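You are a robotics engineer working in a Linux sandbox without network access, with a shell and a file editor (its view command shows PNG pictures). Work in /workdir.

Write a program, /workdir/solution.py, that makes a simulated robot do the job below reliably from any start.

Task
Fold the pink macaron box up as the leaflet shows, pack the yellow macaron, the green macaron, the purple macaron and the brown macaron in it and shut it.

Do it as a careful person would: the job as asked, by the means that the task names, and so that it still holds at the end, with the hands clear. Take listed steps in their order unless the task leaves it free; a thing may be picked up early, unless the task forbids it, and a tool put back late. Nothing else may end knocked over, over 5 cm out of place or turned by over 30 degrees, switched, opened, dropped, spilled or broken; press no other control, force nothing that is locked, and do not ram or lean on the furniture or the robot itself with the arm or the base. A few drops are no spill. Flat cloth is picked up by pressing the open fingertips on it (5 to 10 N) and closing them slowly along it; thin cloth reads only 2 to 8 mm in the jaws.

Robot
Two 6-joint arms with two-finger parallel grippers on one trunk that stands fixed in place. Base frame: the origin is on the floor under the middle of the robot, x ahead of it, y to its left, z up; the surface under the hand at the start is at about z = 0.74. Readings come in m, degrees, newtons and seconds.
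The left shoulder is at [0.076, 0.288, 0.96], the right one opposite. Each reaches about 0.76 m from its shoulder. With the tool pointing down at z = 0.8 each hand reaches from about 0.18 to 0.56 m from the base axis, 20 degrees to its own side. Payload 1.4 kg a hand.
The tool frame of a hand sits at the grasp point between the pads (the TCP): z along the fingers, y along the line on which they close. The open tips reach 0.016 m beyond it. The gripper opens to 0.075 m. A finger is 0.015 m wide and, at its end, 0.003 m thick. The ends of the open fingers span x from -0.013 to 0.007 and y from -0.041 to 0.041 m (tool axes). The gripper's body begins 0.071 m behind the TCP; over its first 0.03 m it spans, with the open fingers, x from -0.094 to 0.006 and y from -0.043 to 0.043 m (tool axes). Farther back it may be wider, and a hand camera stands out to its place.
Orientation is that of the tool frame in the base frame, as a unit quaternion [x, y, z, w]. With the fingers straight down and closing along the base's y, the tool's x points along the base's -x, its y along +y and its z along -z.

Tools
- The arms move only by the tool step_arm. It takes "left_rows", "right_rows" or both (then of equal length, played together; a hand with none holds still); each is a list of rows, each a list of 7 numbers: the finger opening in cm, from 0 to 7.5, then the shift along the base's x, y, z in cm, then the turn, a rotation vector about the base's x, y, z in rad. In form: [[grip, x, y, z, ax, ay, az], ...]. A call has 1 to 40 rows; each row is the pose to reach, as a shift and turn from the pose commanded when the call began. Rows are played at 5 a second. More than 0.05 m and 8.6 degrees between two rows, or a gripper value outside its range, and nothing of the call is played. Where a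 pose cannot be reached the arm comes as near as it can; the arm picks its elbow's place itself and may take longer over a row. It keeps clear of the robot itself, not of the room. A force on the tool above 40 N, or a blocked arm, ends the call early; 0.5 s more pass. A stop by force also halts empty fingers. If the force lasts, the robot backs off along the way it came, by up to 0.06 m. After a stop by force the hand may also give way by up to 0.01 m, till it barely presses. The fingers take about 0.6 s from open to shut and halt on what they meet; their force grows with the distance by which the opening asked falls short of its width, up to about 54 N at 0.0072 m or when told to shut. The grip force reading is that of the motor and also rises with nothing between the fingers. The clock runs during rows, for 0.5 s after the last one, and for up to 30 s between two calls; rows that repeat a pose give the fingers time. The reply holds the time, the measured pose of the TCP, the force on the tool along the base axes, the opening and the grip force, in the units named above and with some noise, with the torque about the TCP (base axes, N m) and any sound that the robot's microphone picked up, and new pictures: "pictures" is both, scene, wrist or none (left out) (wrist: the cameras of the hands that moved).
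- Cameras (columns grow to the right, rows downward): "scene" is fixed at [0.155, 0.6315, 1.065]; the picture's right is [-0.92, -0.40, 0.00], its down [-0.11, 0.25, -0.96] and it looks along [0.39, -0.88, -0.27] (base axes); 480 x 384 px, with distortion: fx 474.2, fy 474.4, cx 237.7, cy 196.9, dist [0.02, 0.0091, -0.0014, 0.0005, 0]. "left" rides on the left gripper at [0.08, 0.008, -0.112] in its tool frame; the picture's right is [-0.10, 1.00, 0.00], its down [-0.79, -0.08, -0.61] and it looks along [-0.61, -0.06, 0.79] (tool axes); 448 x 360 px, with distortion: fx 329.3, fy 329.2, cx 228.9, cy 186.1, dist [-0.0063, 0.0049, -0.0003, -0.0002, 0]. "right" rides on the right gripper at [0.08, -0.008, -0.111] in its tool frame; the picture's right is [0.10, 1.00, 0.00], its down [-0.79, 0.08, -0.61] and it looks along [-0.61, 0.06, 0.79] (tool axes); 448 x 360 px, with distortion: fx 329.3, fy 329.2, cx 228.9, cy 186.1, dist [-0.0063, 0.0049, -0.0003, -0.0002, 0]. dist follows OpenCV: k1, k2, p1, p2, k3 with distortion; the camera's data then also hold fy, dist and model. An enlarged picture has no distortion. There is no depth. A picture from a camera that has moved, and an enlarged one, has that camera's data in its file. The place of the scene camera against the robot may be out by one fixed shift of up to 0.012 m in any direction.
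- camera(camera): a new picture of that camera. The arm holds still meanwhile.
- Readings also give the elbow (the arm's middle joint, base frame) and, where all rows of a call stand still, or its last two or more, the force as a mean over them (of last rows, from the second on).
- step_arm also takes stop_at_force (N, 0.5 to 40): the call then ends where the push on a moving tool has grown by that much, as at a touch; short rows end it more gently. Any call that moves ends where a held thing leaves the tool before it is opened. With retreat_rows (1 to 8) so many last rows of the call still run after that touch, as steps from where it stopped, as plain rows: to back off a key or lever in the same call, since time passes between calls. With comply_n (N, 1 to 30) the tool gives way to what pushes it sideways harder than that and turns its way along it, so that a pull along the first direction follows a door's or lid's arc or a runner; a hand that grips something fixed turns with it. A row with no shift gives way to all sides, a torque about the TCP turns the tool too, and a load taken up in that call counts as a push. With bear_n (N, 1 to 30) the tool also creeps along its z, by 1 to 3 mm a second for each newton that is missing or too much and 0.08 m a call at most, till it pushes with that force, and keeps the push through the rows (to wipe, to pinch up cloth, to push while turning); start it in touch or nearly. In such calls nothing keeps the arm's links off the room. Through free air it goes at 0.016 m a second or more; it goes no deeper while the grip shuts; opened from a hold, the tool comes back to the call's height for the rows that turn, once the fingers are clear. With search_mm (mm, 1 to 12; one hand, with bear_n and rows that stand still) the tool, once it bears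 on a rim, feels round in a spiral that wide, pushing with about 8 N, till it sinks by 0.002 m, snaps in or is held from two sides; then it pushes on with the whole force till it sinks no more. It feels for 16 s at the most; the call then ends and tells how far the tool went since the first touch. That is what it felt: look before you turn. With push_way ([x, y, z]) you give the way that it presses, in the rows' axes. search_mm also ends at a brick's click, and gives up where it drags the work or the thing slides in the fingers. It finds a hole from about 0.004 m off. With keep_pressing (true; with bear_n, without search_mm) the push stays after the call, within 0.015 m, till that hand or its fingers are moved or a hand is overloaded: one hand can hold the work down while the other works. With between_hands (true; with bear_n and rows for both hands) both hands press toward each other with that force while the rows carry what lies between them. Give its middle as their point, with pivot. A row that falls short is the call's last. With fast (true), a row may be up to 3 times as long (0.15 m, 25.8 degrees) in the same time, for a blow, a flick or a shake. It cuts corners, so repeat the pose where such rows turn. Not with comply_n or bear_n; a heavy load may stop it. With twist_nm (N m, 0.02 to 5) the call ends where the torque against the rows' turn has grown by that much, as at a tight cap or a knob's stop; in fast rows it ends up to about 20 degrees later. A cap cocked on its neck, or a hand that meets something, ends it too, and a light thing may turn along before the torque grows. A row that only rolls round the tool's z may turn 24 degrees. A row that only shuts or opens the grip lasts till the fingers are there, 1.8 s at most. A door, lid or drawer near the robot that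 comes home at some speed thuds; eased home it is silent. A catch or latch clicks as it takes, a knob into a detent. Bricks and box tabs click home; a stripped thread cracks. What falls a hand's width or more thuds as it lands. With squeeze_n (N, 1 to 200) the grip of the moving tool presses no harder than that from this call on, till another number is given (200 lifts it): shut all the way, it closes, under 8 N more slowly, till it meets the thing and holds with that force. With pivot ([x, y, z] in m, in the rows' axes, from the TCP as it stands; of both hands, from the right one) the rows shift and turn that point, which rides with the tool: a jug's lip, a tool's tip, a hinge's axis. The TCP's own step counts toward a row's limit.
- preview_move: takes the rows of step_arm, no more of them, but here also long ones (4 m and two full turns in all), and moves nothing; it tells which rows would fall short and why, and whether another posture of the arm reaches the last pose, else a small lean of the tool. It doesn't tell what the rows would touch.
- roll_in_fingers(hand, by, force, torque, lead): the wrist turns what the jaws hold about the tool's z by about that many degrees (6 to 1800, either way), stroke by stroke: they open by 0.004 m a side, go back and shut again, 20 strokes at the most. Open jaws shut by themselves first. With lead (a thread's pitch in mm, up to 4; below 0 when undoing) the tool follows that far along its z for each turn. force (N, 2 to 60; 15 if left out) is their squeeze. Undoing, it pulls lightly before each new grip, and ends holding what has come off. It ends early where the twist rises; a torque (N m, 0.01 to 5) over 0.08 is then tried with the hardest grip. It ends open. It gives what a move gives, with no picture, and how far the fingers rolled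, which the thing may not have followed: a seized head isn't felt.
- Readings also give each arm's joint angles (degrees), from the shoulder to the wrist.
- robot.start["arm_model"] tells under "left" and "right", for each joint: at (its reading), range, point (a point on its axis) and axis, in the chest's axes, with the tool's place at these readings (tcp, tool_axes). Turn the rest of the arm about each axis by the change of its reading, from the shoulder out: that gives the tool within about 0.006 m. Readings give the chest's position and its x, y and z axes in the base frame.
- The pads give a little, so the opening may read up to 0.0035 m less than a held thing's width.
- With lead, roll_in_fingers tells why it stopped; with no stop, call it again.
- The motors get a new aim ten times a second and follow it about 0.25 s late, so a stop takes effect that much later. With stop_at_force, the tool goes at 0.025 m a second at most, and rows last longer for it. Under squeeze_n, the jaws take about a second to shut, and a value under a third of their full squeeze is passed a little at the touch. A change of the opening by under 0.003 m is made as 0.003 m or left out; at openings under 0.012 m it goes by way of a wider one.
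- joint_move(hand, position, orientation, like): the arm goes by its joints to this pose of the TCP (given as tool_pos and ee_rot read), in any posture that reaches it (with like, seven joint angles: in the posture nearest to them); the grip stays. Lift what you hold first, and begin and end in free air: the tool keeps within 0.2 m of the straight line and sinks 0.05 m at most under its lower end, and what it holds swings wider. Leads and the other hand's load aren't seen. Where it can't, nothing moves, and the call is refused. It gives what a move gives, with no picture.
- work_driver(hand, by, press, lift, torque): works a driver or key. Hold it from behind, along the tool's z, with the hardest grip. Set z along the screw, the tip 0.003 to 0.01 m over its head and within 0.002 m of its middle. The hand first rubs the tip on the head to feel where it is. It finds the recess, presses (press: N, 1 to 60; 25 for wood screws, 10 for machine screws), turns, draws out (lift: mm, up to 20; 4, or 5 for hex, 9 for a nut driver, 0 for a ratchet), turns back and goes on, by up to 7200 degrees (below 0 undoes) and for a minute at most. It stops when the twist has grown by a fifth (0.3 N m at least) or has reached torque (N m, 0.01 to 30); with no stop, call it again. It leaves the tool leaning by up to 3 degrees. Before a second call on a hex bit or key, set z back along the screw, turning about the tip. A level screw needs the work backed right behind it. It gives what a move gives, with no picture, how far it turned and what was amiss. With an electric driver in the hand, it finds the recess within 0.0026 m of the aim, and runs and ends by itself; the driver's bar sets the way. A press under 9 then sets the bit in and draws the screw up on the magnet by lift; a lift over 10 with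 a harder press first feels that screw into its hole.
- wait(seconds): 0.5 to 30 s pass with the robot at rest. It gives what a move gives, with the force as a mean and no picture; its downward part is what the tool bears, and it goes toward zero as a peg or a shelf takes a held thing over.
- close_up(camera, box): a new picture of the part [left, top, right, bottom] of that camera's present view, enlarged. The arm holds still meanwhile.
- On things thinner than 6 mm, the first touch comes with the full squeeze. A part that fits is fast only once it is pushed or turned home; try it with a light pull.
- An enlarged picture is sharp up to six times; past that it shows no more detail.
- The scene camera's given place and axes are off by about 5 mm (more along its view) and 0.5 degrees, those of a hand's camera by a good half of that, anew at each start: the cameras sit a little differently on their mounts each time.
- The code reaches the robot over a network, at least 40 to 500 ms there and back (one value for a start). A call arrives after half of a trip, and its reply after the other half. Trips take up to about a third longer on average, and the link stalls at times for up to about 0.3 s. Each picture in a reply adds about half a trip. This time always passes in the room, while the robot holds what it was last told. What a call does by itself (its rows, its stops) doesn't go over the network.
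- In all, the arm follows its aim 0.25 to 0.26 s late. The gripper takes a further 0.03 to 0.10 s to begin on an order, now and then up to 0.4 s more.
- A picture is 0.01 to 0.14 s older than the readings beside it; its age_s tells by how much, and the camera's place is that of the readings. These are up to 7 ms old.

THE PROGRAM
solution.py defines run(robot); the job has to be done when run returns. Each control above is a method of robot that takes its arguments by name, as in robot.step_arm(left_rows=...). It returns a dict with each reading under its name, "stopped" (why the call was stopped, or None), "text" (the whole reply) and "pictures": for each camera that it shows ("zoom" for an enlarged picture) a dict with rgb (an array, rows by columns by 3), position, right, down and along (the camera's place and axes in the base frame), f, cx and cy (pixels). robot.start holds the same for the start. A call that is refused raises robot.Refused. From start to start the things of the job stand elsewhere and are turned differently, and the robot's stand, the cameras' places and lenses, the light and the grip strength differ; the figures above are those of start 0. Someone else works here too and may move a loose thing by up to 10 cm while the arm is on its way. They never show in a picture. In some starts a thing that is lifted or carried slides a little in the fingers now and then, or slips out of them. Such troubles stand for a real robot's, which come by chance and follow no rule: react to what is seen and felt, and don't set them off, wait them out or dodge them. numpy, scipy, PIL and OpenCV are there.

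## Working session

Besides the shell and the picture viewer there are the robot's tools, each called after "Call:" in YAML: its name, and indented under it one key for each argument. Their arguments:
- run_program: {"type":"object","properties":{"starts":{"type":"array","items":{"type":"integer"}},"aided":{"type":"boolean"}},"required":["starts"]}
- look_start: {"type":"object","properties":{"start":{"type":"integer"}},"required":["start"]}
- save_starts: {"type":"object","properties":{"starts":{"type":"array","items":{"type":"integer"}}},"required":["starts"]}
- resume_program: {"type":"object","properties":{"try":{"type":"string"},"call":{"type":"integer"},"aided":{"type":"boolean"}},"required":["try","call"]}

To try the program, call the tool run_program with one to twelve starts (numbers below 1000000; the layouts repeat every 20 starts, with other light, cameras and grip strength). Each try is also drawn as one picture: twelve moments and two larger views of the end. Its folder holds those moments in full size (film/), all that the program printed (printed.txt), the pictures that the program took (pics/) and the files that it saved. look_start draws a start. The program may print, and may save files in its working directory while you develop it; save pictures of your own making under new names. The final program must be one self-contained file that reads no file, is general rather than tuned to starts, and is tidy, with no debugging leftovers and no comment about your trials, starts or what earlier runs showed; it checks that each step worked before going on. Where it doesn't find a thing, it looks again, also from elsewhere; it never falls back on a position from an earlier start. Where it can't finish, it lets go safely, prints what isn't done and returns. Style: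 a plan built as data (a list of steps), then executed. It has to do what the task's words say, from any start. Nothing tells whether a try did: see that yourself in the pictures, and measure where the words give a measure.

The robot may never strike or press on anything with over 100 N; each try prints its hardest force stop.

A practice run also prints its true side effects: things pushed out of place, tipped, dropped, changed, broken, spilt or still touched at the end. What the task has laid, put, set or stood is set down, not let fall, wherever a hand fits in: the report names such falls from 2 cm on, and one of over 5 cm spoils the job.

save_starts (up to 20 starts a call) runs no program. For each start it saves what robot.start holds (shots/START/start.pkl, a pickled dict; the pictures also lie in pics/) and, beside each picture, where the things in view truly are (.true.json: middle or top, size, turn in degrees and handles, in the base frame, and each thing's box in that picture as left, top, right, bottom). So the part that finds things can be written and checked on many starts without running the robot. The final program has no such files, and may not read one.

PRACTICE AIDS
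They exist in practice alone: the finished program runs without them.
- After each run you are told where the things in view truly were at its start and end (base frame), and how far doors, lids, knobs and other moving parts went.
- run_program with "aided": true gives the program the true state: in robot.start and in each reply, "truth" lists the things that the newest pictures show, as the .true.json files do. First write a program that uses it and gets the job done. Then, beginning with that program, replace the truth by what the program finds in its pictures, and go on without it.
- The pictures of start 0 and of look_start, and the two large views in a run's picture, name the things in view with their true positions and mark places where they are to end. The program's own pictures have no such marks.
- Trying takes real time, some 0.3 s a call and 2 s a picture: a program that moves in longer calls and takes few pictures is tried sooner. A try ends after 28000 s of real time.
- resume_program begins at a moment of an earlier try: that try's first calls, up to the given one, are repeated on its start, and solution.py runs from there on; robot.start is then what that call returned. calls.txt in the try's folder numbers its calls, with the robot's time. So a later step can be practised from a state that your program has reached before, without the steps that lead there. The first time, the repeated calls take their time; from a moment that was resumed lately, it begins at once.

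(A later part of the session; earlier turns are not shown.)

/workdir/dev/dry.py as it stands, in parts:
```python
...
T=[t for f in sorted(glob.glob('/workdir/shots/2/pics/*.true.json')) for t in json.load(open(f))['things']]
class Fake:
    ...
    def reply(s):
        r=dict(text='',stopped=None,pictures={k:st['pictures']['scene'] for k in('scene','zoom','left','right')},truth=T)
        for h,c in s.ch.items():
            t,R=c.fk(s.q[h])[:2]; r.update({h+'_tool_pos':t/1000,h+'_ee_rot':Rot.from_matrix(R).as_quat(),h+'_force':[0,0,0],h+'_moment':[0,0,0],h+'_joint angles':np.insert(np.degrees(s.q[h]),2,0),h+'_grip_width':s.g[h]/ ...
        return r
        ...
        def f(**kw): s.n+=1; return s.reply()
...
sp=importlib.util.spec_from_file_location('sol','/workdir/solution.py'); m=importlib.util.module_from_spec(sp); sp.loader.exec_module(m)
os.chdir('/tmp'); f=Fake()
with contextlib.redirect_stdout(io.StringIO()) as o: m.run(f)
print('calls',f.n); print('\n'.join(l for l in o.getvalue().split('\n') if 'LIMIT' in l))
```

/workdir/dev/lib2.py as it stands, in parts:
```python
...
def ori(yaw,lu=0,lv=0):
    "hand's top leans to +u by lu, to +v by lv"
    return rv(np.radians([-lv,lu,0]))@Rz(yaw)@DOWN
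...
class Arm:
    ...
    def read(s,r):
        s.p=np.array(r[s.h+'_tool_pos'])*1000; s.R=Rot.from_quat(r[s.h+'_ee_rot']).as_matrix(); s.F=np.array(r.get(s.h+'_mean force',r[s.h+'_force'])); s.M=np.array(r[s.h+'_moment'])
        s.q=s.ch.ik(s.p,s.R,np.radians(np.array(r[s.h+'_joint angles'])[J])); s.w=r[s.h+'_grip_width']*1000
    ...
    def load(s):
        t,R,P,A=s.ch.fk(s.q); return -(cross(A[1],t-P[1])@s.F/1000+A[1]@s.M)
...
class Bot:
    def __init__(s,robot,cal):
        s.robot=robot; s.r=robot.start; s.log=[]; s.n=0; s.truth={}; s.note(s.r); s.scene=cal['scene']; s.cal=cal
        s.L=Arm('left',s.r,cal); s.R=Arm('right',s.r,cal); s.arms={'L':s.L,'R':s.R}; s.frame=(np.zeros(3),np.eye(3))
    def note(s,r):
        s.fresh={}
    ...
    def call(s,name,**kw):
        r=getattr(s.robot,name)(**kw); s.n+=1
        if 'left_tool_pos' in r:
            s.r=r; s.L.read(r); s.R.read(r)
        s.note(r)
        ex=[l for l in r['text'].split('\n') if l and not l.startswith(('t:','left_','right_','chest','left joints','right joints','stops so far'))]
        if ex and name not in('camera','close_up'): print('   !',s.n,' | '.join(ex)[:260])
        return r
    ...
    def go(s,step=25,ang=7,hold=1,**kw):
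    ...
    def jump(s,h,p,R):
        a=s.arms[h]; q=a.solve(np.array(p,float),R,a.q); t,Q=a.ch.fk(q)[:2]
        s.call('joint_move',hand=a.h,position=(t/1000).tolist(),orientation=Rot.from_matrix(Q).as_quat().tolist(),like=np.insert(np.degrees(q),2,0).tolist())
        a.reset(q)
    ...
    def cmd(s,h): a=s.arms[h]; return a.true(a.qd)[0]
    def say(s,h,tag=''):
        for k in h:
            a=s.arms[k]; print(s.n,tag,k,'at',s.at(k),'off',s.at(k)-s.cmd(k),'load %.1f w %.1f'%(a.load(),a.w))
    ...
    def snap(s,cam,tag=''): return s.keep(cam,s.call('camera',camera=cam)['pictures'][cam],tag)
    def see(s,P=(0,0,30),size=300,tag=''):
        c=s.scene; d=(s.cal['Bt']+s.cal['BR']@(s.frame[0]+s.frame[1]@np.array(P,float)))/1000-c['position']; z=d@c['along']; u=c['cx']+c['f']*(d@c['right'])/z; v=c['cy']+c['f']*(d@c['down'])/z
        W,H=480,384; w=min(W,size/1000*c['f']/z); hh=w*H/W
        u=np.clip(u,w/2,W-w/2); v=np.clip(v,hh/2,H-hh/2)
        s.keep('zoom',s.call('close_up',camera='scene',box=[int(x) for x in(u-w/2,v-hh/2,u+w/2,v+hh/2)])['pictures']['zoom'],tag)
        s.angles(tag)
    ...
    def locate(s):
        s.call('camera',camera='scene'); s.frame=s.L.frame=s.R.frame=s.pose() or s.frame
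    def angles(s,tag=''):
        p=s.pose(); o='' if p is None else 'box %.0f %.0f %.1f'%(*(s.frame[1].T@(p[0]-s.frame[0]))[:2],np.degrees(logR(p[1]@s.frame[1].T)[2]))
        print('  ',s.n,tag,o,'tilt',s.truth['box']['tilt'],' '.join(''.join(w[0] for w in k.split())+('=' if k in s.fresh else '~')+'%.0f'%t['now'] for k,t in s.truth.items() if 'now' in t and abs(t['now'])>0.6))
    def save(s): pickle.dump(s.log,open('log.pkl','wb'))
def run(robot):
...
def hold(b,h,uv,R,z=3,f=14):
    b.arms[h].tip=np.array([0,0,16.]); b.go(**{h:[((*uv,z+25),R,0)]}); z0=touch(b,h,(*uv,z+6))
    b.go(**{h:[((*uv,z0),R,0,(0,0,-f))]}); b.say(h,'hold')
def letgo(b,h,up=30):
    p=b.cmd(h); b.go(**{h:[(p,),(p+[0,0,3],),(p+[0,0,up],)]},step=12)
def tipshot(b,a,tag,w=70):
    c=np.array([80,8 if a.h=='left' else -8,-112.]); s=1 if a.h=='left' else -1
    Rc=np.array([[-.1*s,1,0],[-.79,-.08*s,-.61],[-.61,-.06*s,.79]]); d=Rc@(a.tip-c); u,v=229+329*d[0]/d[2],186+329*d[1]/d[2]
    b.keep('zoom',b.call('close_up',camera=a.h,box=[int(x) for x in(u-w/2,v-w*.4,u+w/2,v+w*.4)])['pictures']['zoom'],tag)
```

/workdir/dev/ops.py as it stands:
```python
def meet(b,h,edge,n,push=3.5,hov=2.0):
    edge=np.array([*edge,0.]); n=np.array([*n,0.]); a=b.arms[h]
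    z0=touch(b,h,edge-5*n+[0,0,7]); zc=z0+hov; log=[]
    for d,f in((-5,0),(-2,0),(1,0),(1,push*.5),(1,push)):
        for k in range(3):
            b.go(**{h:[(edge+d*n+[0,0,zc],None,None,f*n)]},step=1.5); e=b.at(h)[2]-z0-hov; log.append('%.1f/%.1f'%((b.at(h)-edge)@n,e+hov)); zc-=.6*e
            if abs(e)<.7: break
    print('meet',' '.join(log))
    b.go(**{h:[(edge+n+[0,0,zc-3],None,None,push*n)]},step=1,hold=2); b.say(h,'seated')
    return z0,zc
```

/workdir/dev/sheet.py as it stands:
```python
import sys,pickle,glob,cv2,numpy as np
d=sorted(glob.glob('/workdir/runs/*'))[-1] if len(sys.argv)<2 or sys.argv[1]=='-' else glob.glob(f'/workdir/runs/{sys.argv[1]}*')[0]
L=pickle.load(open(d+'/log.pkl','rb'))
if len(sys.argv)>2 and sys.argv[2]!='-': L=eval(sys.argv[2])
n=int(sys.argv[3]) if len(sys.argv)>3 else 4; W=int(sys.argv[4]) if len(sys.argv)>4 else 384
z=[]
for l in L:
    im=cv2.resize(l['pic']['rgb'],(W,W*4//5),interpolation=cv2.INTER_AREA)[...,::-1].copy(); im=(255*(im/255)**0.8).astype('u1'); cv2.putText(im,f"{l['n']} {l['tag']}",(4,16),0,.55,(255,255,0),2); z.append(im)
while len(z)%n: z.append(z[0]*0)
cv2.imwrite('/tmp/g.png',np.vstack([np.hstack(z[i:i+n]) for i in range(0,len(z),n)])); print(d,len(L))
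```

```bash
cd /workdir/dev
cat > e10.py <<'E'
def side(b,s,V=33,push=14,ends=(150,160,168)):
    a=b.L; H=b.cmd('R'); name='left side' if s>0 else 'right side'
    def ang(): tipshot(b,a,'',120); return b.truth[name]['now']
    O=ori(-90,s*7,30); a.tip=np.array([7,s*37.5,16]); b.locate()
    b.go(L=[((s*126,V+20,90),O,75),((s*126,V,25),)])
    z0,zc=meet(b,'L',(s*119.5,V),(-s,0),3)
    def arc(t,r=47,f=push): t=np.radians(t); return ((s*(71.5+r*np.cos(t)),V,z0+r*np.sin(t)),O,75,(-s*f*np.cos(t),0,-f*np.sin(t)+min(4,t*15)))
    b.go(L=[arc(0)],R=[(H,None,None,(s*6,0,-26))])
    b.go(L=[arc(t) for t in(8,16,24,32,36)],step=3); b.say('L',ang())
    b.go(L=[arc(36,47,0),((s*132,V,25),),((s*128,V,z0+4),),((s*123,V,z0+2.5),)],R=[(H,None,None,(0,0,-26))],step=6); b.say('L',ang())
    def under(t,d,f,lam=7):
        t,l=np.radians([t,lam]); return ((s*(71.5+48*np.cos(t)+1.5*np.sin(t)-d*np.sin(l)),V,z0+1.5+48*np.sin(t)-1.5*np.cos(t)-d*np.cos(l)),O,75,(-s*f,0,f*.3*np.cos(t)))
    b.go(L=[((s*117,V,z0+2.5),O,75,(-s*5,0,0))],step=2); b.say('L',ang())
    for t,d,f in((15,6,7),(22,7,7),(30,8,7),(42,10,6),(58,12,5)):
        b.go(L=[under(t,d,f)],step=3); b.say('L',(t,ang()))
    def tip(t,r=36,f=0,g=75):
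        t=np.radians(t); return ((s*(71.5+r*np.cos(t)+1.5*np.sin(t)),V,z0+1.5+r*np.sin(t)-1.5*np.cos(t)),O,g,(-s*f*np.sin(t),0,f*np.cos(t)))
    for t,r in((75,36),(95,36),(115,36),(135,36)):
        b.go(L=[tip(t,r,3)],R=[(H,None,None,(0,0,-26))],step=3); b.say('L',(t,ang()))
    b.see((s*50,V,20),300)
    for t in ends:
        b.go(L=[tip(t,36,3)],step=3); b.say('L',(t,ang())); b.angles()
    b.see((s*50,V,20),300)
    b.go(L=[tip(t,40,0) for t in(150,130,110,90)]+[((s*80,V,75),)],step=8); b.see(tag='rel')
def main(b):
    b.jump('L',(60,120,150),ori(-90)); b.jump('R',(0,-130,150),ori(0))
    hold(b,'R',(-12,-22),ori(0,0,-28),f=26)
    side(b,1)
    H=b.cmd('R'); b.go(R=[(H,None,None,(0,0,-8)),(H+[25,0,0],None,None,(3,0,-8)),(H+[25,0,0],None,None,(0,0,-8))],step=4); b.say('R'); b.see(tag='drag')
    letgo(b,'R',20); b.locate(); hold(b,'R',(-8,-22),ori(0,0,-28),f=26)
    side(b,-1)
    letgo(b,'R',80); b.see(tag='end')
E
./mk ops.py e10.py
```

```text
call 110 {'plat': -1}
call 111 {'plat': -1}
call 112 {'plat': -1}
call 113 {'plat': -1}
call 114 {'plat': -2}
call 115 {'plat': 0}
call 116 {'plat': 2}
call 117 {'plat': 2}
call 118 {'plat': 2}
call 131 {'plat': -7}
calls 164
```

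Call:
run_program:
  starts: [2]
  aided: true

```text
start 2: the program ran to its end; ended at 167 s after 130 calls; force stops 0; side effects: none; picture: runs/022_start2/film.png
truly, at the start (base frame, m): pink macaron box middle [0.332, -0.008, 0.741], turned -173.0 degrees; macaron middle [0.535, 0.101, 0.757], turned 91.0 degrees; pink macaron box inside top [0.332, -0.009, 0.743], turned -173.0 degrees; macaron middle [0.537, 0.021, 0.757], turned 131.0 degrees; macaron middle [0.538, -0.059, 0.757], turned 171.0 degrees; macaron middle [0.54, -0.139, 0.757], turned -149.0 degrees; pink macaron box back wall middle [0.343, -0.108, 0.741], turned to -0.0 degrees (shut 90.0, open 0.0); pink macaron box right back ear middle [0.249, -0.118, 0.741], turned to 0.0 degrees (shut 90.0, open 0.0); pink macaron box lid middle [0.355, -0.203, 0.741], turned to 0.0 degrees (shut 90.0, open 0.0); pink macaron box right lid wing middle [0.27, -0.216, 0.741], turned to 0.0 degrees (shut 90.0, open 0.0); pink macaron box right side middle [0.237, -0.019, 0.741], turned to -0.0 degrees (shut 90.0, open 0.0); pink macaron box left back ear middle [0.438, -0.096, 0.741], turned to 0.0 degrees (shut 90.0, open 0.0); pink macaron box left lid wing middle [0.44, -0.196, 0.741], turned to 0.0 degrees (shut 90.0, open 0.0); pink macaron box right front ear middle [0.225, 0.083, 0.741], turned to -0.0 degrees (shut 90.0, open 0.0); pink macaron box left side middle [0.427, 0.003, 0.741], turned to -0.0 degrees (shut 90.0, open 0.0); pink macaron box front wall middle [0.32, 0.092, 0.741], turned to -0.0 degrees (shut 90.0, open 0.0)
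truly, at the end (base frame, m): pink macaron box middle [0.347, 0.001, 0.741], turned -173.0 degrees; macaron middle [0.535, 0.101, 0.757], turned 91.0 degrees; pink macaron box inside top [0.347, -0.001, 0.743], turned -173.0 degrees; macaron middle [0.537, 0.021, 0.757], turned 131.0 degrees; macaron middle [0.538, -0.059, 0.757], turned 171.0 degrees; macaron middle [0.54, -0.139, 0.757], turned -149.0 degrees; pink macaron box right side middle [0.252, -0.01, 0.743], turned to 3.3 degrees (shut 90.0, open 0.0); pink macaron box back wall middle [0.358, -0.099, 0.742], turned to 0.0 degrees (shut 90.0, open 0.0); pink macaron box front wall middle [0.335, 0.101, 0.742], turned to 0.0 degrees (shut 90.0, open 0.0); pink macaron box right front ear middle [0.24, 0.092, 0.743], turned to -0.0 degrees (shut 90.0, open 0.0); pink macaron box left side middle [0.433, 0.011, 0.76], turned to 51.7 degrees (shut 90.0, open 0.0); pink macaron box wall top middle [0.332, 0.128, 0.742], turned to 0.0 degrees (shut 90.0, open 0.0); pink macaron box left back ear middle [0.444, -0.089, 0.76], turned to 0.1 degrees (shut 90.0, open 0.0); pink macaron box right back ear middle [0.264, -0.11, 0.743], turned to 0.1 degrees (shut 90.0, open 0.0); pink macaron box inner wall middle [0.329, 0.155, 0.742], turned to 0.0 degrees (shut 90.0, open 0.0); pink macaron box left front ear middle [0.421, 0.113, 0.76], turned to -0.0 degrees (shut 90.0, open 0.0)
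truly, parts that move: pink macaron box back wall turns from 90 (shut) to 0 (open) degrees: -0 at the start, -0 to 0.3 on the way, 0 at the end; pink macaron box right back ear turns from 90 (shut) to 0 (open) degrees: 0 at the start, 0 to 0.2 on the way, 0.1 at the end; pink macaron box lid turns from 90 (shut) to 0 (open) degrees: 0 at the start, 0 to 0 on the way, -0 at the end; pink macaron box right lid wing turns from 90 (shut) to 0 (open) degrees: 0 at the start, 0 to 0 on the way, 0 at the end; pink macaron box right side turns from 90 (shut) to 0 (open) degrees: -0 at the start, -0 to 3.3 on the way, 3.3 at the end; pink macaron box left back ear turns from 90 (shut) to 0 (open) degrees: 0 at the start, 0 to 0.1 on the way, 0.1 at the end; pink macaron box left lid wing turns from 90 (shut) to 0 (open) degrees: 0 at the start, 0 to 0 on the way, 0 at the end; pink macaron box right front ear turns from 90 (shut) to 0 (open) degrees: -0 at the start, -0 to -0 on the way, -0 at the end
L at [76.8 32.  40.7] off [ 6.9 -1.1  1.6] load 1.1 w 75.0
51 (115, 88.3) L at [68.9 31.6 38.5] off [11.3 -1.5  2.1] load 1.6 w 75.0
53 (135, 89.6) L at [66.6 30.4 33.3] off [19.5 -2.7  3.6] load 2.2 w 75.0
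   54  box -1 1 0.8 tilt 0 ls=90
56 (150, 90.0) L at [66.1 28.8 26.5] off [25.1 -4.3  4.1] load 2.9 w 75.0
   56  box -1 1 0.8 tilt 0 ls=90
58 (160, 90.1) L at [66.1 28.  23. ] off [27.9 -5.   6.1] load 3.4 w 75.0
   58  box -1 1 0.8 tilt 0 ls=90
60 (168, 90.6) L at [66.  27.1 18.8] off [29.5 -5.9  6.7] load 2.9 w 75.0
   60  box -1 1 0.8 tilt 0 ls=91
   61  box -1 1 0.8 tilt 0 ls=91
   63 rel box -3 3 2.0 tilt 0 ls=52
64  R at [  5.3 -21.7   2.2] off [-7.7  0.4 -0.7] load 3.0 w 0.0
   65 drag box 14 4 1.2 tilt 0 ls=52
touch R [9.  7.9 6.4 5.6 4.2 3.6 3.1] [0.2 0.5 0.4 0.6 0.5 0.8 1.9] cmd 1.8
77 hold R at [-14.  -23.9  -2.1] off [-6.  -1.9 -5.1] load 9.8 w 0.0
touch L [6.8 4.3 3.1 2.4 2.2] [0.8 0.4 0.9 1.2 2. ] cmd 2.2
meet -5.5/2.5 -1.8/0.5 -2.0/2.2 -0.2/2.1 0.8/1.0 1.1/2.4 1.1/2.0
93 seated L at [-118.3   33.9    1.9] off [ 0.2  0.9 -0.1] load 3.0 w 75.0
96 1.2 L at [-72.6  33.2  32.6] off [36.9  0.2  2.7] load -1.4 w 75.0
98 1.2 L at [-123.9   32.9    3.9] off [-0.9 -0.1 -0.8] load 0.5 w 75.0
100 1.8 L at [-115.2   32.7    4.9] off [ 1.8 -0.3  0.2] load -0.6 w 75.0
102 (15, 3.3) L at [-102.2   28.5   12.9] off [15.3 -4.6  4.1] load -0.5 w 75.0
104 (22, 3.3) L at [-92.9  24.8  19.5] off [22.8 -8.2  6.1] load -0.9 w 75.0
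106 (30, 3.3) L at [-89.2  25.1  24.4] off [23.7 -8.   5.9] load -1.1 w 75.0
108 (42, 3.3) L at [-85.8  26.2  29.4] off [21.1 -6.8  4.6] load -1.3 w 75.0
110 (58, 3.3) L at [-78.5  28.6  34.7] off [18.2 -4.4  3. ] load -0.5 w 75.0
112 (75, 3.3) L at [-71.2  29.4  38.9] off [11.1 -3.6  0.8] load -0.1 w 75.0
114 (95, 3.3) L at [-59.   31.1  40.4] off [10.9 -2.   0.6] load 0.0 w 75.0
116 (115, 3.3) L at [-47.4  32.4  36.9] off [10.3 -0.6 -0.1] load -0.2 w 75.0
118 (135, 3.3) L at [-40.8  35.5  28.1] off [ 6.3  2.4 -2.1] load 0.2 w 75.0
   119  box 1 2 -1.0 tilt 0 rs=3 ls=52
121 (150, 3.3) L at [-36.8  36.1  20.5] off [ 4.3  3.1 -2.5] load -0.2 w 75.0
   121  box 1 2 -1.0 tilt 0 rs=3 ls=52
123 (160, 3.3) L at [-35.3  37.   16. ] off [ 2.9  4.  -1.5] load 0.0 w 75.0
   123  box 1 2 -1.0 tilt 0 rs=3 ls=52
125 (168, 3.3) L at [-34.9  36.9   9. ] off [ 1.7  3.9 -3.7] load 0.3 w 75.0
   125  box 1 2 -1.0 tilt 0 rs=3 ls=52
   126  box 1 2 -1.0 tilt 0 rs=3 ls=52
   128 rel box 1 2 -1.0 tilt 0 rs=3 ls=52
   130 end box 1 2 -1.0 tilt 0 rs=3 ls=52
```

```bash
cd /workdir/dev; head -24 ../runs/022_start2/printed.txt; python3 sheet.py - "L[3:16]" 5 320
```

```text
touch R [8.4 6.3 5.2 3.9 3.4 3.  2.9] [0.5 0.5 0.5 0.6 1.  1.2 2. ] cmd 1.8
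12 hold R at [-15.5 -24.5  -2.3] off [-3.5 -2.5 -5.2] load 9.5 w 0.0
touch L [5.7 4.3 3.9 2.6 1.6] [0.9 1.  0.9 0.7 1.7] cmd 2.2
meet -5.3/1.1 -5.3/1.2 -6.5/2.5 -3.1/1.6 0.8/1.5 1.8/1.8 2.6/1.8
28 seated L at [116.7  35.2   1.3] off [-1.8  2.1 -0.7] load 2.2 w 75.0
31 26.8 L at [107.3  36.3  23.3] off [-2.2  3.3 -6. ] load 1.1 w 75.0
33 8.1 L at [121.4  33.9   3.2] off [-1.6  0.9 -1. ] load 0.1 w 75.0
35 8.4 L at [114.2  34.2   2.8] off [-2.8  1.2 -1.3] load 0.4 w 75.0
37 (15, 13.9) L at [113.1  34.7   7.2] off [-4.4  1.6 -1. ] load 0.4 w 75.0
39 (22, 17.9) L at [111.7  35.   10.7] off [-4.   1.9 -2.1] load 0.1 w 75.0
41 (30, 23.8) L at [110.   34.6  15.3] off [-2.9  1.6 -2.6] load 0.1 w 75.0
43 (42, 32.1) L at [107.2  34.9  21.2] off [ 0.3  1.9 -3. ] load -0.1 w 75.0
45 (58, 45.0) L at [100.5  34.4  30.2] off [ 3.7  1.3 -1. ] load 0.3 w 75.0
47 (75, 60.3) L at [91.6 33.  37.9] off [ 9.4 -0.1  0.4] load 0.9 w 75.0
49 (95, 79.8) L at [76.8 32.  40.7] off [ 6.9 -1.1  1.6] load 1.1 w 75.0
51 (115, 88.3) L at [68.9 31.6 38.5] off [11.3 -1.5  2.1] load 1.6 w 75.0
53 (135, 89.6) L at [66.6 30.4 33.3] off [19.5 -2.7  3.6] load 2.2 w 75.0
   54  box -1 1 0.8 tilt 0 ls=90
56 (150, 90.0) L at [66.1 28.8 26.5] off [25.1 -4.3  4.1] load 2.9 w 75.0
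   56  box -1 1 0.8 tilt 0 ls=90
58 (160, 90.1) L at [66.1 28.  23. ] off [27.9 -5.   6.1] load 3.4 w 75.0
   58  box -1 1 0.8 tilt 0 ls=90
60 (168, 90.6) L at [66.  27.1 18.8] off [29.5 -5.9  6.7] load 2.9 w 75.0
   60  box -1 1 0.8 tilt 0 ls=91
/workdir/runs/022_start2 13
```

View /tmp/g.png

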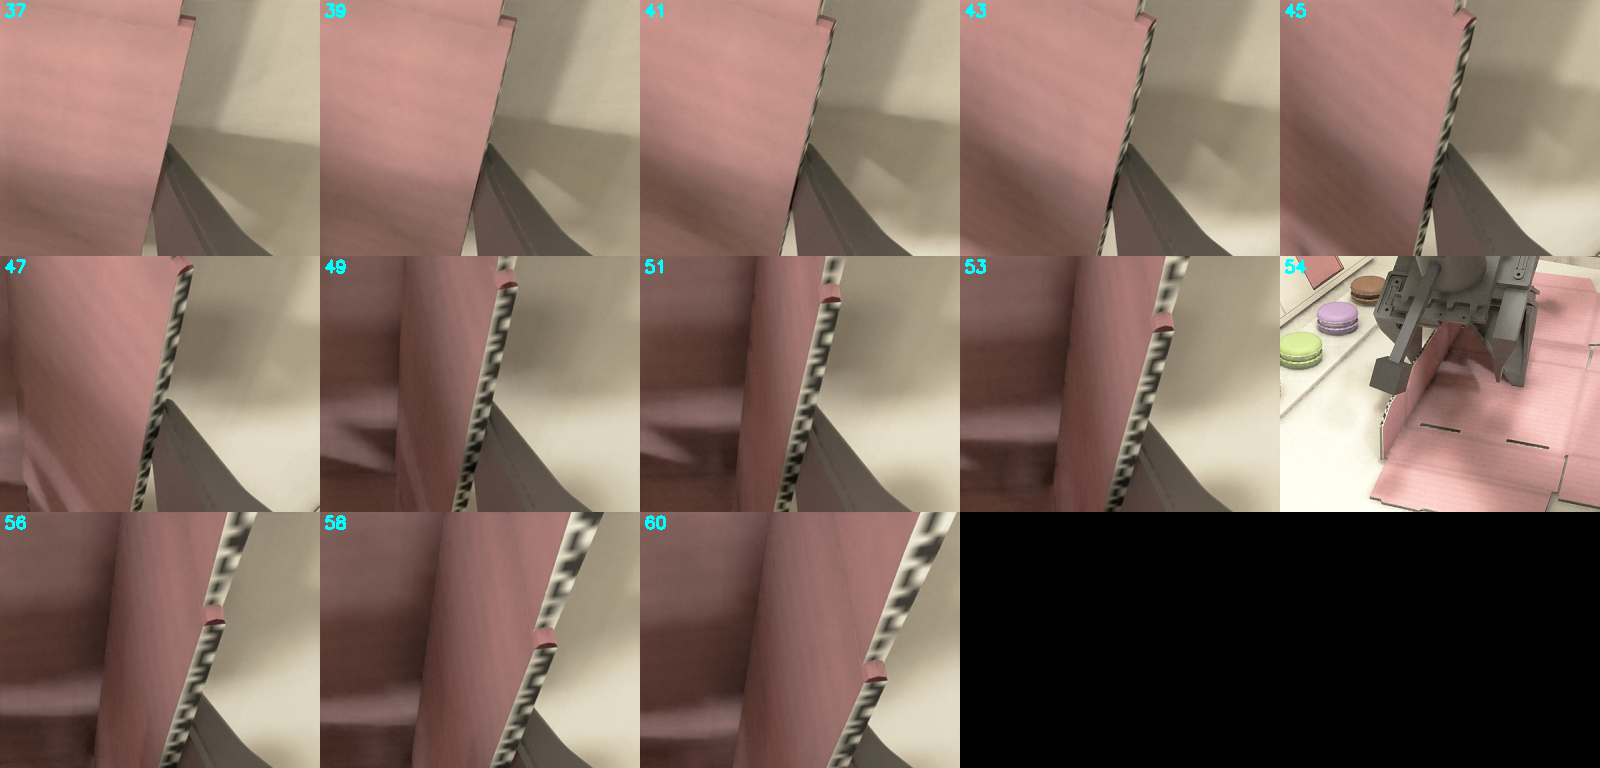

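```bash
cd /workdir/dev; ls ../runs/022_start2; sed -n '1,4p;48,52p' ../runs/022_start2/calls.txt | cut -c1-200
python3 - <<'E'
s=open('lib2.py').read()
s=s.replace("""s.arms={'L':s.L,'R':s.R}; s.frame=(np.zeros(3),np.eye(3))
""","""s.arms={'L':s.L,'R':s.R}; s.frame=(np.zeros(3),np.eye(3)); s.states={}; s.mem={}
        if STATE:
            st=pickle.loads(STATE); s.n=st['n']; s.frame=s.L.frame=s.R.frame=st['frame']; s.truth=dict(st['truth'],**s.truth); s.mem=st['mem']
            for h in 'LR': s.arms[h].__dict__.update(st[h])
    def stash(s):
        import copy
        s.states[s.n]=copy.deepcopy(dict(n=s.n,frame=s.frame,truth=s.truth,mem=s.mem,**{h:{k:getattr(a,k) for k in('qd','qc','sgn','f','g','tip')} for h,a in s.arms.items()}))
""")
s=s.replace("""        r=getattr(s.robot,name)(**kw); s.n+=1""","""        s.stash(); r=getattr(s.robot,name)(**kw); s.n+=1""")
s=s.replace("""    def save(s): pickle.dump(s.log,open('log.pkl','wb'))""","""    def save(s): s.stash(); pickle.dump(s.log,open('log.pkl','wb')); pickle.dump(s.states,open('states.pkl','wb'))""")
open('lib2.py','w').write(s)
E
cat > mk <<'E'
#!/bin/bash
# RES="023 49" ./mk files...
cd /workdir/dev
python3 - $RES > /tmp/state.py <<'P'
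import sys,pickle,glob
print('STATE=',repr(pickle.dumps(pickle.load(open(glob.glob(f'/workdir/runs/{sys.argv[1]}*')[0]+'/states.pkl','rb'))[int(sys.argv[2])])) if len(sys.argv)>1 else None)
P
cat /tmp/state.py cal2.py lib2.py "$@" > ../solution.py; OMP_NUM_THREADS=1 python3 dry.py 2>&1 | tail -${N:-12}
E
python3 - <<'E'
s=open('dry.py').read()
s=s.replace("os.chdir('/tmp'); f=Fake()","""os.chdir('/tmp'); f=Fake()
if m.STATE:
    z=pickle.loads(m.STATE); f.q={'left':z['L']['qc'],'right':z['R']['qc']}; f.g={'left':z['L']['g'],'right':z['R']['g']}; f.n=z['n']; T[:]=list(z['truth'].values()); f.start.update(f.reply())""")
open('dry.py','w').write(s)
E
cat > e10.py <<'E'
def side(b,s,V=33,push=14,ends=(150,160,168)):
    a=b.L; H=b.cmd('R'); name='left side' if s>0 else 'right side'
    def ang(): tipshot(b,a,'',120); return b.truth[name]['now']
    O=ori(-90,s*7,30); a.tip=np.array([7,s*37.5,16]); b.locate()
    b.go(L=[((s*126,V+20,90),O,75),((s*126,V,25),)])
    z0,zc=meet(b,'L',(s*119.5,V),(-s,0),3)
    def arc(t,r=47,f=push): t=np.radians(t); return ((s*(71.5+r*np.cos(t)),V,z0+r*np.sin(t)),O,75,(-s*f*np.cos(t),0,-f*np.sin(t)+min(4,t*30-4)))
    b.go(L=[arc(0)],R=[(H,None,None,(s*6,0,-26))]); b.say('L',ang())
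    b.go(L=[arc(t) for t in(8,16)],step=3); b.say('L',ang())
    b.go(L=[arc(t) for t in(24,32,36)],step=3); b.say('L',ang())
    b.go(L=[arc(36,47,0),((s*132,V,25),),((s*128,V,z0+4),),((s*123,V,z0+2.5),)],R=[(H,None,None,(0,0,-26))],step=6); r=ang(); b.say('L',r)
    if r<4: return
    def under(t,d,f,lam=7):
        t,l=np.radians([t,lam]); return ((s*(71.5+48*np.cos(t)+1.5*np.sin(t)-d*np.sin(l)),V,z0+1.5+48*np.sin(t)-1.5*np.cos(t)-d*np.cos(l)),O,75,(-s*f,0,f*.3*np.cos(t)))
    b.go(L=[((s*117,V,z0+2.5),O,75,(-s*5,0,0))],step=2)
    b.go(L=[under(t,d,f) for t,d,f in((15,6,7),(22,7,8),(30,8,8),(42,10,8),(58,12,7))],step=3); b.say('L',ang())
    def tip(t,r=40,f=0,g=75):
        t=np.radians(t); return ((s*(71.5+r*np.cos(t)+1.5*np.sin(t)),V,z0+1.5+r*np.sin(t)-1.5*np.cos(t)),O,g,(-s*f*np.sin(t),0,f*np.cos(t)))
    for t in(75,90,105,120,135):
        b.go(L=[tip(t,38,7)],step=3); b.say('L',(t,ang()))
    b.see((s*50,V,20),300)
    for t in ends:
        b.go(L=[tip(t,38,7)],step=3); b.say('L',(t,ang())); b.angles()
    b.see((s*50,V,20),300)
    b.go(L=[tip(t,40,0) for t in(150,130,110,90)]+[((s*80,V,75),)],step=8); b.see(tag='rel')
def main(b):
    b.jump('L',(60,120,150),ori(-90)); b.jump('R',(0,-130,150),ori(0))
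    hold(b,'R',(-12,-22),ori(0,0,-28),f=26)
    side(b,1)
    H=b.cmd('R'); b.go(R=[(H,None,None,(0,0,-8)),(H+[25,0,0],None,None,(3,0,-8)),(H+[25,0,0],None,None,(0,0,-8))],step=4); b.say('R'); b.see(tag='drag')
    letgo(b,'R',20); b.locate(); hold(b,'R',(-8,-22),ori(0,0,-28),f=26)
    side(b,-1)
    letgo(b,'R',80); b.see(tag='end')
E
N=2 ./mk ops.py e10.py
```

```text
calls.txt
film
film.png
log.pkl
pics
printed.txt
solution.py
1 1.4 s joint_move
2 2.5 s joint_move
3 4.8 s step_arm
4 6.3 s step_arm
48 65.1 s step_arm
49 65.3 s close_up
50 67.3 s step_arm
51 67.5 s close_up
52 69.5 s step_arm
calls 110
```

Call:
run_program:
  starts: [2]
  aided: true

```text
start 2: the program ran to its end; ended at 160 s after 119 calls; force stops 0; side effects: none; picture: runs/023_start2/film.png
truly, at the start (base frame, m): pink macaron box middle [0.332, -0.008, 0.741], turned -173.0 degrees; macaron middle [0.535, 0.101, 0.757], turned 91.0 degrees; pink macaron box inside top [0.332, -0.009, 0.743], turned -173.0 degrees; macaron middle [0.537, 0.021, 0.757], turned 131.0 degrees; macaron middle [0.538, -0.059, 0.757], turned 171.0 degrees; macaron middle [0.54, -0.139, 0.757], turned -149.0 degrees; pink macaron box back wall middle [0.343, -0.108, 0.741], turned to -0.0 degrees (shut 90.0, open 0.0); pink macaron box right back ear middle [0.249, -0.118, 0.741], turned to 0.0 degrees (shut 90.0, open 0.0); pink macaron box lid middle [0.355, -0.203, 0.741], turned to 0.0 degrees (shut 90.0, open 0.0); pink macaron box right lid wing middle [0.27, -0.216, 0.741], turned to 0.0 degrees (shut 90.0, open 0.0); pink macaron box right side middle [0.237, -0.019, 0.741], turned to -0.0 degrees (shut 90.0, open 0.0); pink macaron box left back ear middle [0.438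, -0.096, 0.741], turned to 0.0 degrees (shut 90.0, open 0.0); pink macaron box left lid wing middle [0.44, -0.196, 0.741], turned to 0.0 degrees (shut 90.0, open 0.0); pink macaron box right front ear middle [0.225, 0.083, 0.741], turned to -0.0 degrees (shut 90.0, open 0.0); pink macaron box left side middle [0.427, 0.003, 0.741], turned to -0.0 degrees (shut 90.0, open 0.0); pink macaron box front wall middle [0.32, 0.092, 0.741], turned to -0.0 degrees (shut 90.0, open 0.0)
truly, at the end (base frame, m): pink macaron box middle [0.346, 0.001, 0.741], turned -173.0 degrees; macaron middle [0.535, 0.101, 0.757], turned 91.0 degrees; pink macaron box inside top [0.346, -0.001, 0.743], turned -173.0 degrees; macaron middle [0.537, 0.021, 0.757], turned 131.0 degrees; macaron middle [0.538, -0.059, 0.757], turned 171.0 degrees; macaron middle [0.54, -0.139, 0.757], turned -149.0 degrees; pink macaron box right side middle [0.276, -0.007, 0.766], turned to 90.6 degrees (shut 90.0, open 0.0); pink macaron box right front ear middle [0.247, 0.087, 0.766], turned to -37.5 degrees (shut 90.0, open 0.0); pink macaron box back wall middle [0.358, -0.099, 0.741], turned to 0.0 degrees (shut 90.0, open 0.0); pink macaron box front wall middle [0.335, 0.101, 0.742], turned to 0.1 degrees (shut 90.0, open 0.0); pink macaron box right back ear middle [0.27, -0.103, 0.766], turned to -37.5 degrees (shut 90.0, open 0.0); pink macaron box left side middle [0.432, 0.011, 0.761], turned to 52.2 degrees (shut 90.0, open 0.0); pink macaron box wall top middle [0.332, 0.128, 0.742], turned to 0.0 degrees (shut 90.0, open 0.0); pink macaron box left back ear middle [0.443, -0.089, 0.76], turned to 0.1 degrees (shut 90.0, open 0.0); pink macaron box inner wall middle [0.329, 0.155, 0.742],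 turned to 0.0 degrees (shut 90.0, open 0.0); pink macaron box left front ear middle [0.42, 0.112, 0.76], turned to -0.0 degrees (shut 90.0, open 0.0)
truly, parts that move: pink macaron box back wall turns from 90 (shut) to 0 (open) degrees: -0 at the start, -0 to 0.3 on the way, 0 at the end; pink macaron box right back ear turns from 90 (shut) to 0 (open) degrees: 0 at the start, -76.4 to 0.2 on the way, -37.5 at the end; pink macaron box lid turns from 90 (shut) to 0 (open) degrees: 0 at the start, -0.1 to 0 on the way, -0.1 at the end; pink macaron box right lid wing turns from 90 (shut) to 0 (open) degrees: 0 at the start, 0 to 0 on the way, 0 at the end; pink macaron box right side turns from 90 (shut) to 0 (open) degrees: -0 at the start, -0 to 160.4 on the way, 90.6 at the end; pink macaron box left back ear turns from 90 (shut) to 0 (open) degrees: 0 at the start, 0 to 0.1 on the way, 0.1 at the end; pink macaron box left lid wing turns from 90 (shut) to 0 (open) degrees: 0 at the start, 0 to 0 on the way, 0 at the end; pink macaron box right front ear turns from 90 (shut) to 0 (open) degrees: -0 at the start, -76.4 to -0 on the way, -37.5 at the end
] off [-3.6  0.5 -0.9] load 1.0 w 75.0
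44 (105, 88.5) L at [66.9 33.5 39.4] off [ 3.7  0.5 -0.6] load 1.6 w 75.0
46 (120, 88.8) L at [66.1 32.8 38.1] off [12.3 -0.3  1.5] load 2.0 w 75.0
48 (135, 89.2) L at [65.4 32.  34.2] off [19.7 -1.1  3.3] load 2.4 w 75.0
   49  box -2 1 1.2 tilt 0 ls=90
51 (150, 90.8) L at [64.3 30.6 27. ] off [24.9 -2.4  3.8] load 3.4 w 75.0
   51  box -2 1 1.2 tilt 0 ls=91
53 (160, 90.9) L at [64.3 30.3 21.7] off [28.  -2.7  4.4] load 3.6 w 75.0
   53  box -2 1 1.2 tilt 0 ls=91
55 (168, 91.0) L at [64.3 29.6 17.7] off [29.6 -3.4  5.4] load 3.4 w 75.0
   55  box -2 1 1.2 tilt 0 ls=91
   56  box -2 1 1.2 tilt 0 ls=91
   58 rel box -4 3 2.2 tilt 0 ls=53
59  R at [  4.1 -21.9   2. ] off [-8.8  0.2 -1. ] load 3.9 w 0.0
   60 drag box 13 4 1.6 tilt 0 ls=52
touch R [7.3 7.3 6.  5.3 3.9 3.5 3.2] [-0.1  0.  -0.1  0.4 -0.2  0.9  1.6] cmd 1.8
72 hold R at [-12.6 -23.3  -2. ] off [-4.6 -1.3 -5.3] load 9.7 w 0.0
touch L [5.6 4.5 3.6 2.3 2.2] [1.2 0.5 0.5 1.4 1.8] cmd 2.2
meet -4.2/2.0 -2.5/1.7 0.5/2.1 1.3/1.3 2.1/2.5
86 seated L at [-117.7   33.7    1.8] off [0.8 0.7 0.3] load 1.9 w 75.0
88 0.1 L at [-114.3   33.5    2.8] off [4.2 0.5 0.6] load -0.8 w 75.0
90 14.0 L at [-111.5   34.9   14.8] off [ 5.2  1.9 -0.4] load -2.3 w 75.0
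92 7.9 L at [-82.4  36.6  30.2] off [27.1  3.6  0.3] load -1.3 w 75.0
94 7.9 L at [-123.4   33.7    3.3] off [-0.4  0.6 -1.4] load -0.1 w 75.0
97 47.5 L at [-97.7  32.3  33.8] off [-0.9 -0.8  2.1] load -1.5 w 75.0
99 (75, 78.1) L at [-75.9  31.3  41.9] off [ 6.9 -1.7  1.8] load -1.7 w 75.0
101 (90, 96.1) L at [-62.8  31.9  43. ] off [10.2 -1.1  1.3] load -1.0 w 75.0
103 (105, 109.4) L at [-53.7  32.1  41.6] off [ 9.4 -0.9  0.8] load -0.5 w 75.0
105 (120, 121.8) L at [-46.   33.2  37.9] off [7.8 0.2 0.5] load 0.6 w 75.0
107 (135, 136.7) L at [-38.   33.3  31.2] off [ 7.8  0.3 -0.4] load 1.5 w 75.0
   108  box 3 2 -1.6 tilt 0 rbe=-4 rs=137 rfe=-4 ls=52
110 (150, 145.7) L at [-34.7  33.4  25.2] off [4.6 0.4 1.2] load 4.1 w 75.0
   110  box 3 2 -1.6 tilt 0 rbe=-25 rs=146 rfe=-25 ls=52
112 (160, 154.2) L at [-33.6  32.5  20.5] off [ 2.7 -0.5  2.4] load 4.3 w 75.0
   112  box 3 2 -1.6 tilt 0 rbe=-54 rs=154 rfe=-54 ls=52
114 (168, 160.4) L at [-32.2  32.2  15.5] off [ 2.4 -0.8  2.4] load 5.5 w 75.0
   114  box 3 2 -1.6 tilt 0 rbe=-76 rs=160 rfe=-76 ls=52
   115  box 3 2 -1.6 tilt 0 rbe=-76 rs=160 rfe=-76 ls=52
   117 rel box 3 2 -1.6 tilt 0 rbe=-38 rs=91 rfe=-38 ls=52
   119 end box 3 2 -1.6 tilt 0 rbe=-38 rs=91 rfe=-38 ls=52
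```

View /workdir/runs/023_start2/film.png

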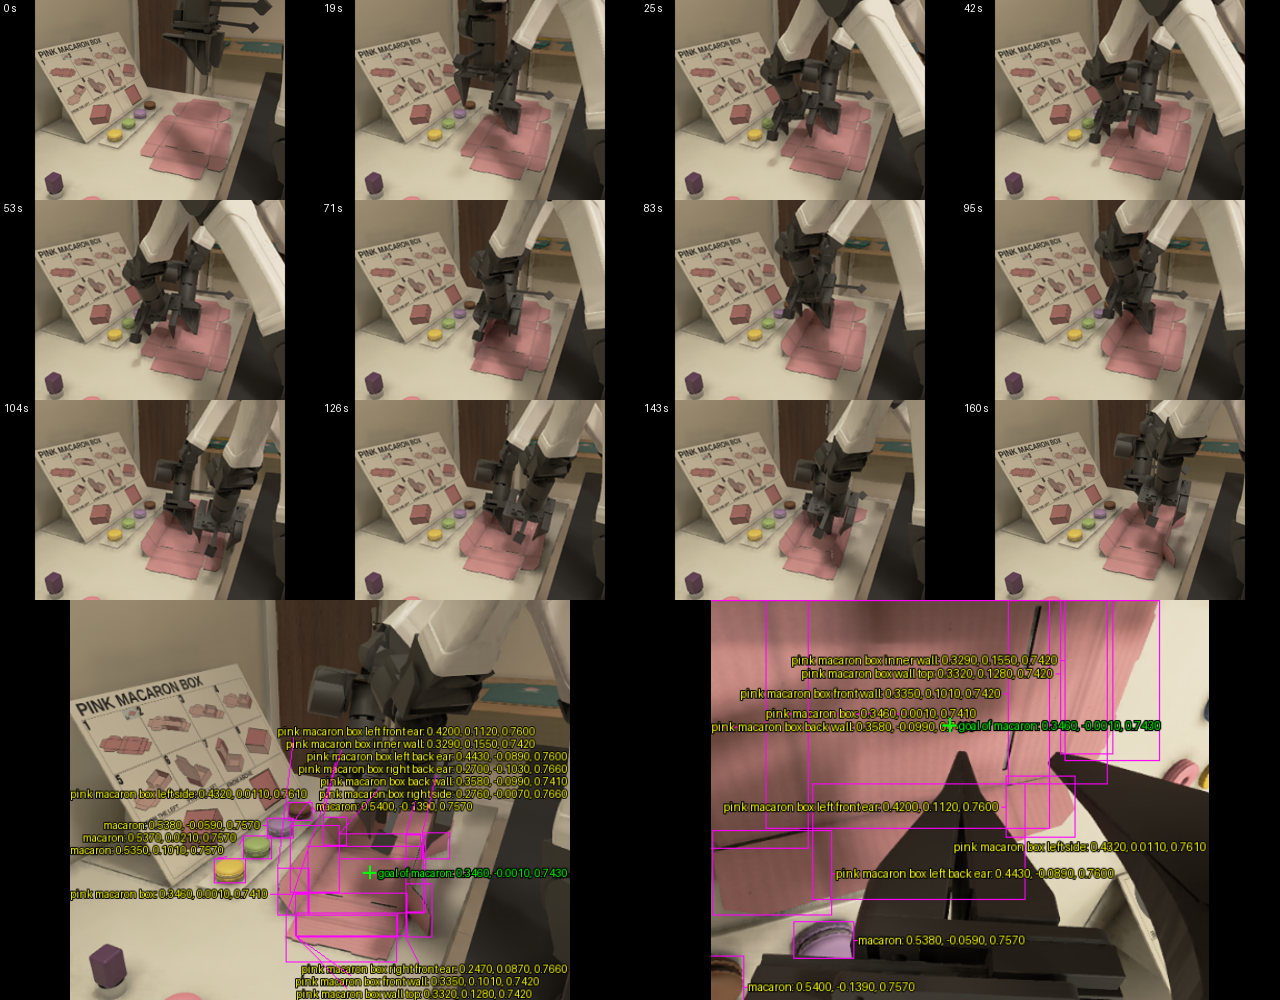

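```bash
cd /workdir/dev; cat > e11.py <<'E'
def main(b):
    s=1;V=33;z0=1.6;a=b.L;H=b.cmd('R');O=ori(-90,s*7,30)
    def ang(): tipshot(b,a,'',120); return b.truth['left side']['now']
    b.snap('right'); b.snap('left')
    b.go(R=[(H,ori(0,-12,-28),None,(0,0,-20))],ang=3); b.say('LR',ang());b.snap('right')
    def tip(t,r=40,f=0,g=75):
        t=np.radians(t); return ((s*(71.5+r*np.cos(t)+1.5*np.sin(t)),V,z0+1.5+r*np.sin(t)-1.5*np.cos(t)),O,g,(-s*f*np.sin(t),0,f*np.cos(t)))
    for t in(120,130):
        b.go(L=[tip(t,38,5)],step=3); b.say('L',(t,ang()))
    b.see((s*50,V,20),300); b.snap('right')
    b.go(L=[tip(t,40,0) for t in(110,90)]+[((s*90,V,75),)],step=8); b.see(tag='rel')
E
RES="023 44" ./mk ops.py e11.py
```

```text
calls 57
```

Call:
resume_program:
  try: "023_start2"
  call: 44
  aided: true

```text
start 2: the program ran to its end; ended at 74 s after 13 calls; force stops 0; side effects: mac box is still touched; picture: runs/024_start2/film.png
truly, at the start (base frame, m): pink macaron box middle [0.332, -0.008, 0.741], turned -173.0 degrees; macaron middle [0.535, 0.101, 0.757], turned 91.0 degrees; pink macaron box inside top [0.332, -0.009, 0.743], turned -173.0 degrees; macaron middle [0.537, 0.021, 0.757], turned 131.0 degrees; macaron middle [0.538, -0.059, 0.757], turned 171.0 degrees; macaron middle [0.54, -0.139, 0.757], turned -149.0 degrees; pink macaron box back wall middle [0.343, -0.108, 0.741], turned to -0.0 degrees (shut 90.0, open 0.0); pink macaron box right back ear middle [0.249, -0.118, 0.741], turned to 0.0 degrees (shut 90.0, open 0.0); pink macaron box lid middle [0.355, -0.203, 0.741], turned to 0.0 degrees (shut 90.0, open 0.0); pink macaron box right lid wing middle [0.27, -0.216, 0.741], turned to 0.0 degrees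 (shut 90.0, open 0.0); pink macaron box right side middle [0.237, -0.019, 0.741], turned to -0.0 degrees (shut 90.0, open 0.0); pink macaron box left back ear middle [0.438, -0.096, 0.741], turned to 0.0 degrees (shut 90.0, open 0.0); pink macaron box left lid wing middle [0.44, -0.196, 0.741], turned to 0.0 degrees (shut 90.0, open 0.0); pink macaron box right front ear middle [0.225, 0.083, 0.741], turned to -0.0 degrees (shut 90.0, open 0.0); pink macaron box left side middle [0.427, 0.003, 0.741], turned to -0.0 degrees (shut 90.0, open 0.0); pink macaron box front wall middle [0.32, 0.092, 0.741], turned to -0.0 degrees (shut 90.0, open 0.0)
truly, at the end (base frame, m): pink macaron box middle [0.33, -0.005, 0.741], turned -173.0 degrees; macaron middle [0.535, 0.101, 0.757], turned 91.0 degrees; pink macaron box inside top [0.33, -0.007, 0.743], turned -173.0 degrees; macaron middle [0.537, 0.021, 0.757], turned 131.0 degrees; macaron middle [0.538, -0.059, 0.757], turned 171.0 degrees; macaron middle [0.54, -0.139, 0.757], turned -149.0 degrees; pink macaron box back wall middle [0.343, -0.105, 0.741], turned to 0.2 degrees (shut 90.0, open 0.0); pink macaron box left side middle [0.409, 0.005, 0.764], turned to 69.5 degrees (shut 90.0, open 0.0); pink macaron box right side middle [0.235, -0.018, 0.742], turned to 0.1 degrees (shut 90.0, open 0.0); pink macaron box left front ear middle [0.396, 0.107, 0.764], turned to -0.0 degrees (shut 90.0, open 0.0); pink macaron box right back ear middle [0.248, -0.117, 0.742], turned to 0.1 degrees (shut 90.0, open 0.0); pink macaron box left back ear middle [0.422, -0.094, 0.764], turned to 0.1 degrees (shut 90.0, open 0.0); pink macaron box front wall middle [0.317, 0.095, 0.742], turned to -0.0 degrees (shut 90.0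, open 0.0); pink macaron box wall top middle [0.313, 0.122, 0.742], turned to -0.0 degrees (shut 90.0, open 0.0); pink macaron box right front ear middle [0.222, 0.084, 0.742], turned to -0.0 degrees (shut 90.0, open 0.0); pink macaron box inner wall middle [0.31, 0.149, 0.742], turned to -0.0 degrees (shut 90.0, open 0.0)
truly, parts that move: pink macaron box back wall turns from 90 (shut) to 0 (open) degrees: -0 at the start, -0 to 0.2 on the way, 0.2 at the end; pink macaron box right back ear turns from 90 (shut) to 0 (open) degrees: 0 at the start, 0 to 0.1 on the way, 0.1 at the end; pink macaron box lid turns from 90 (shut) to 0 (open) degrees: 0 at the start, -0.1 to 0 on the way, -0.1 at the end; pink macaron box right lid wing turns from 90 (shut) to 0 (open) degrees: 0 at the start, 0 to 0 on the way, 0 at the end; pink macaron box right side turns from 90 (shut) to 0 (open) degrees: -0 at the start, -0 to 0.1 on the way, 0.1 at the end; pink macaron box left back ear turns from 90 (shut) to 0 (open) degrees: 0 at the start, 0 to 0.1 on the way, 0.1 at the end; pink macaron box left lid wing turns from 90 (shut) to 0 (open) degrees: 0 at the start, 0 to 0 on the way, 0 at the end; pink macaron box right front ear turns from 90 (shut) to 0 (open) degrees: -0 at the start, -0 to -0 on the way, -0 at the end
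48 101.0 L at [60.1 33.6 38.2] off [-3.   0.6 -1.8] load 1.1 w 75.0
48 101.0 R at [-15.7 -23.3   1. ] off [-3.6 -1.2 -2. ] load 8.5 w 0.0
51 (120, 117.4) L at [51.2 33.1 35.3] off [-2.6  0.1 -1.5] load 0.6 w 75.0
53 (130, 128.2) L at [46.  33.2 31.7] off [-2.2  0.2 -1.5] load 1.7 w 75.0
   54  box -2 2 1.2 tilt 0 ls=128
   57 rel box -2 2 1.2 tilt 0 ls=70
```

```bash
cd /workdir/dev; python3 sheet.py - "[L[0],L[3],L[6],L[7]]" 4 448; ls ../runs/024_start2/film | head -20
```

```text
/workdir/runs/024_start2 4
00_0s.png
01_6s.png
02_12s.png
03_25s.png
04_31s.png
05_36s.png
06_42s.png
07_47s.png
08_53s.png
09_66s.png
10_73s.png
11_74s.png
```

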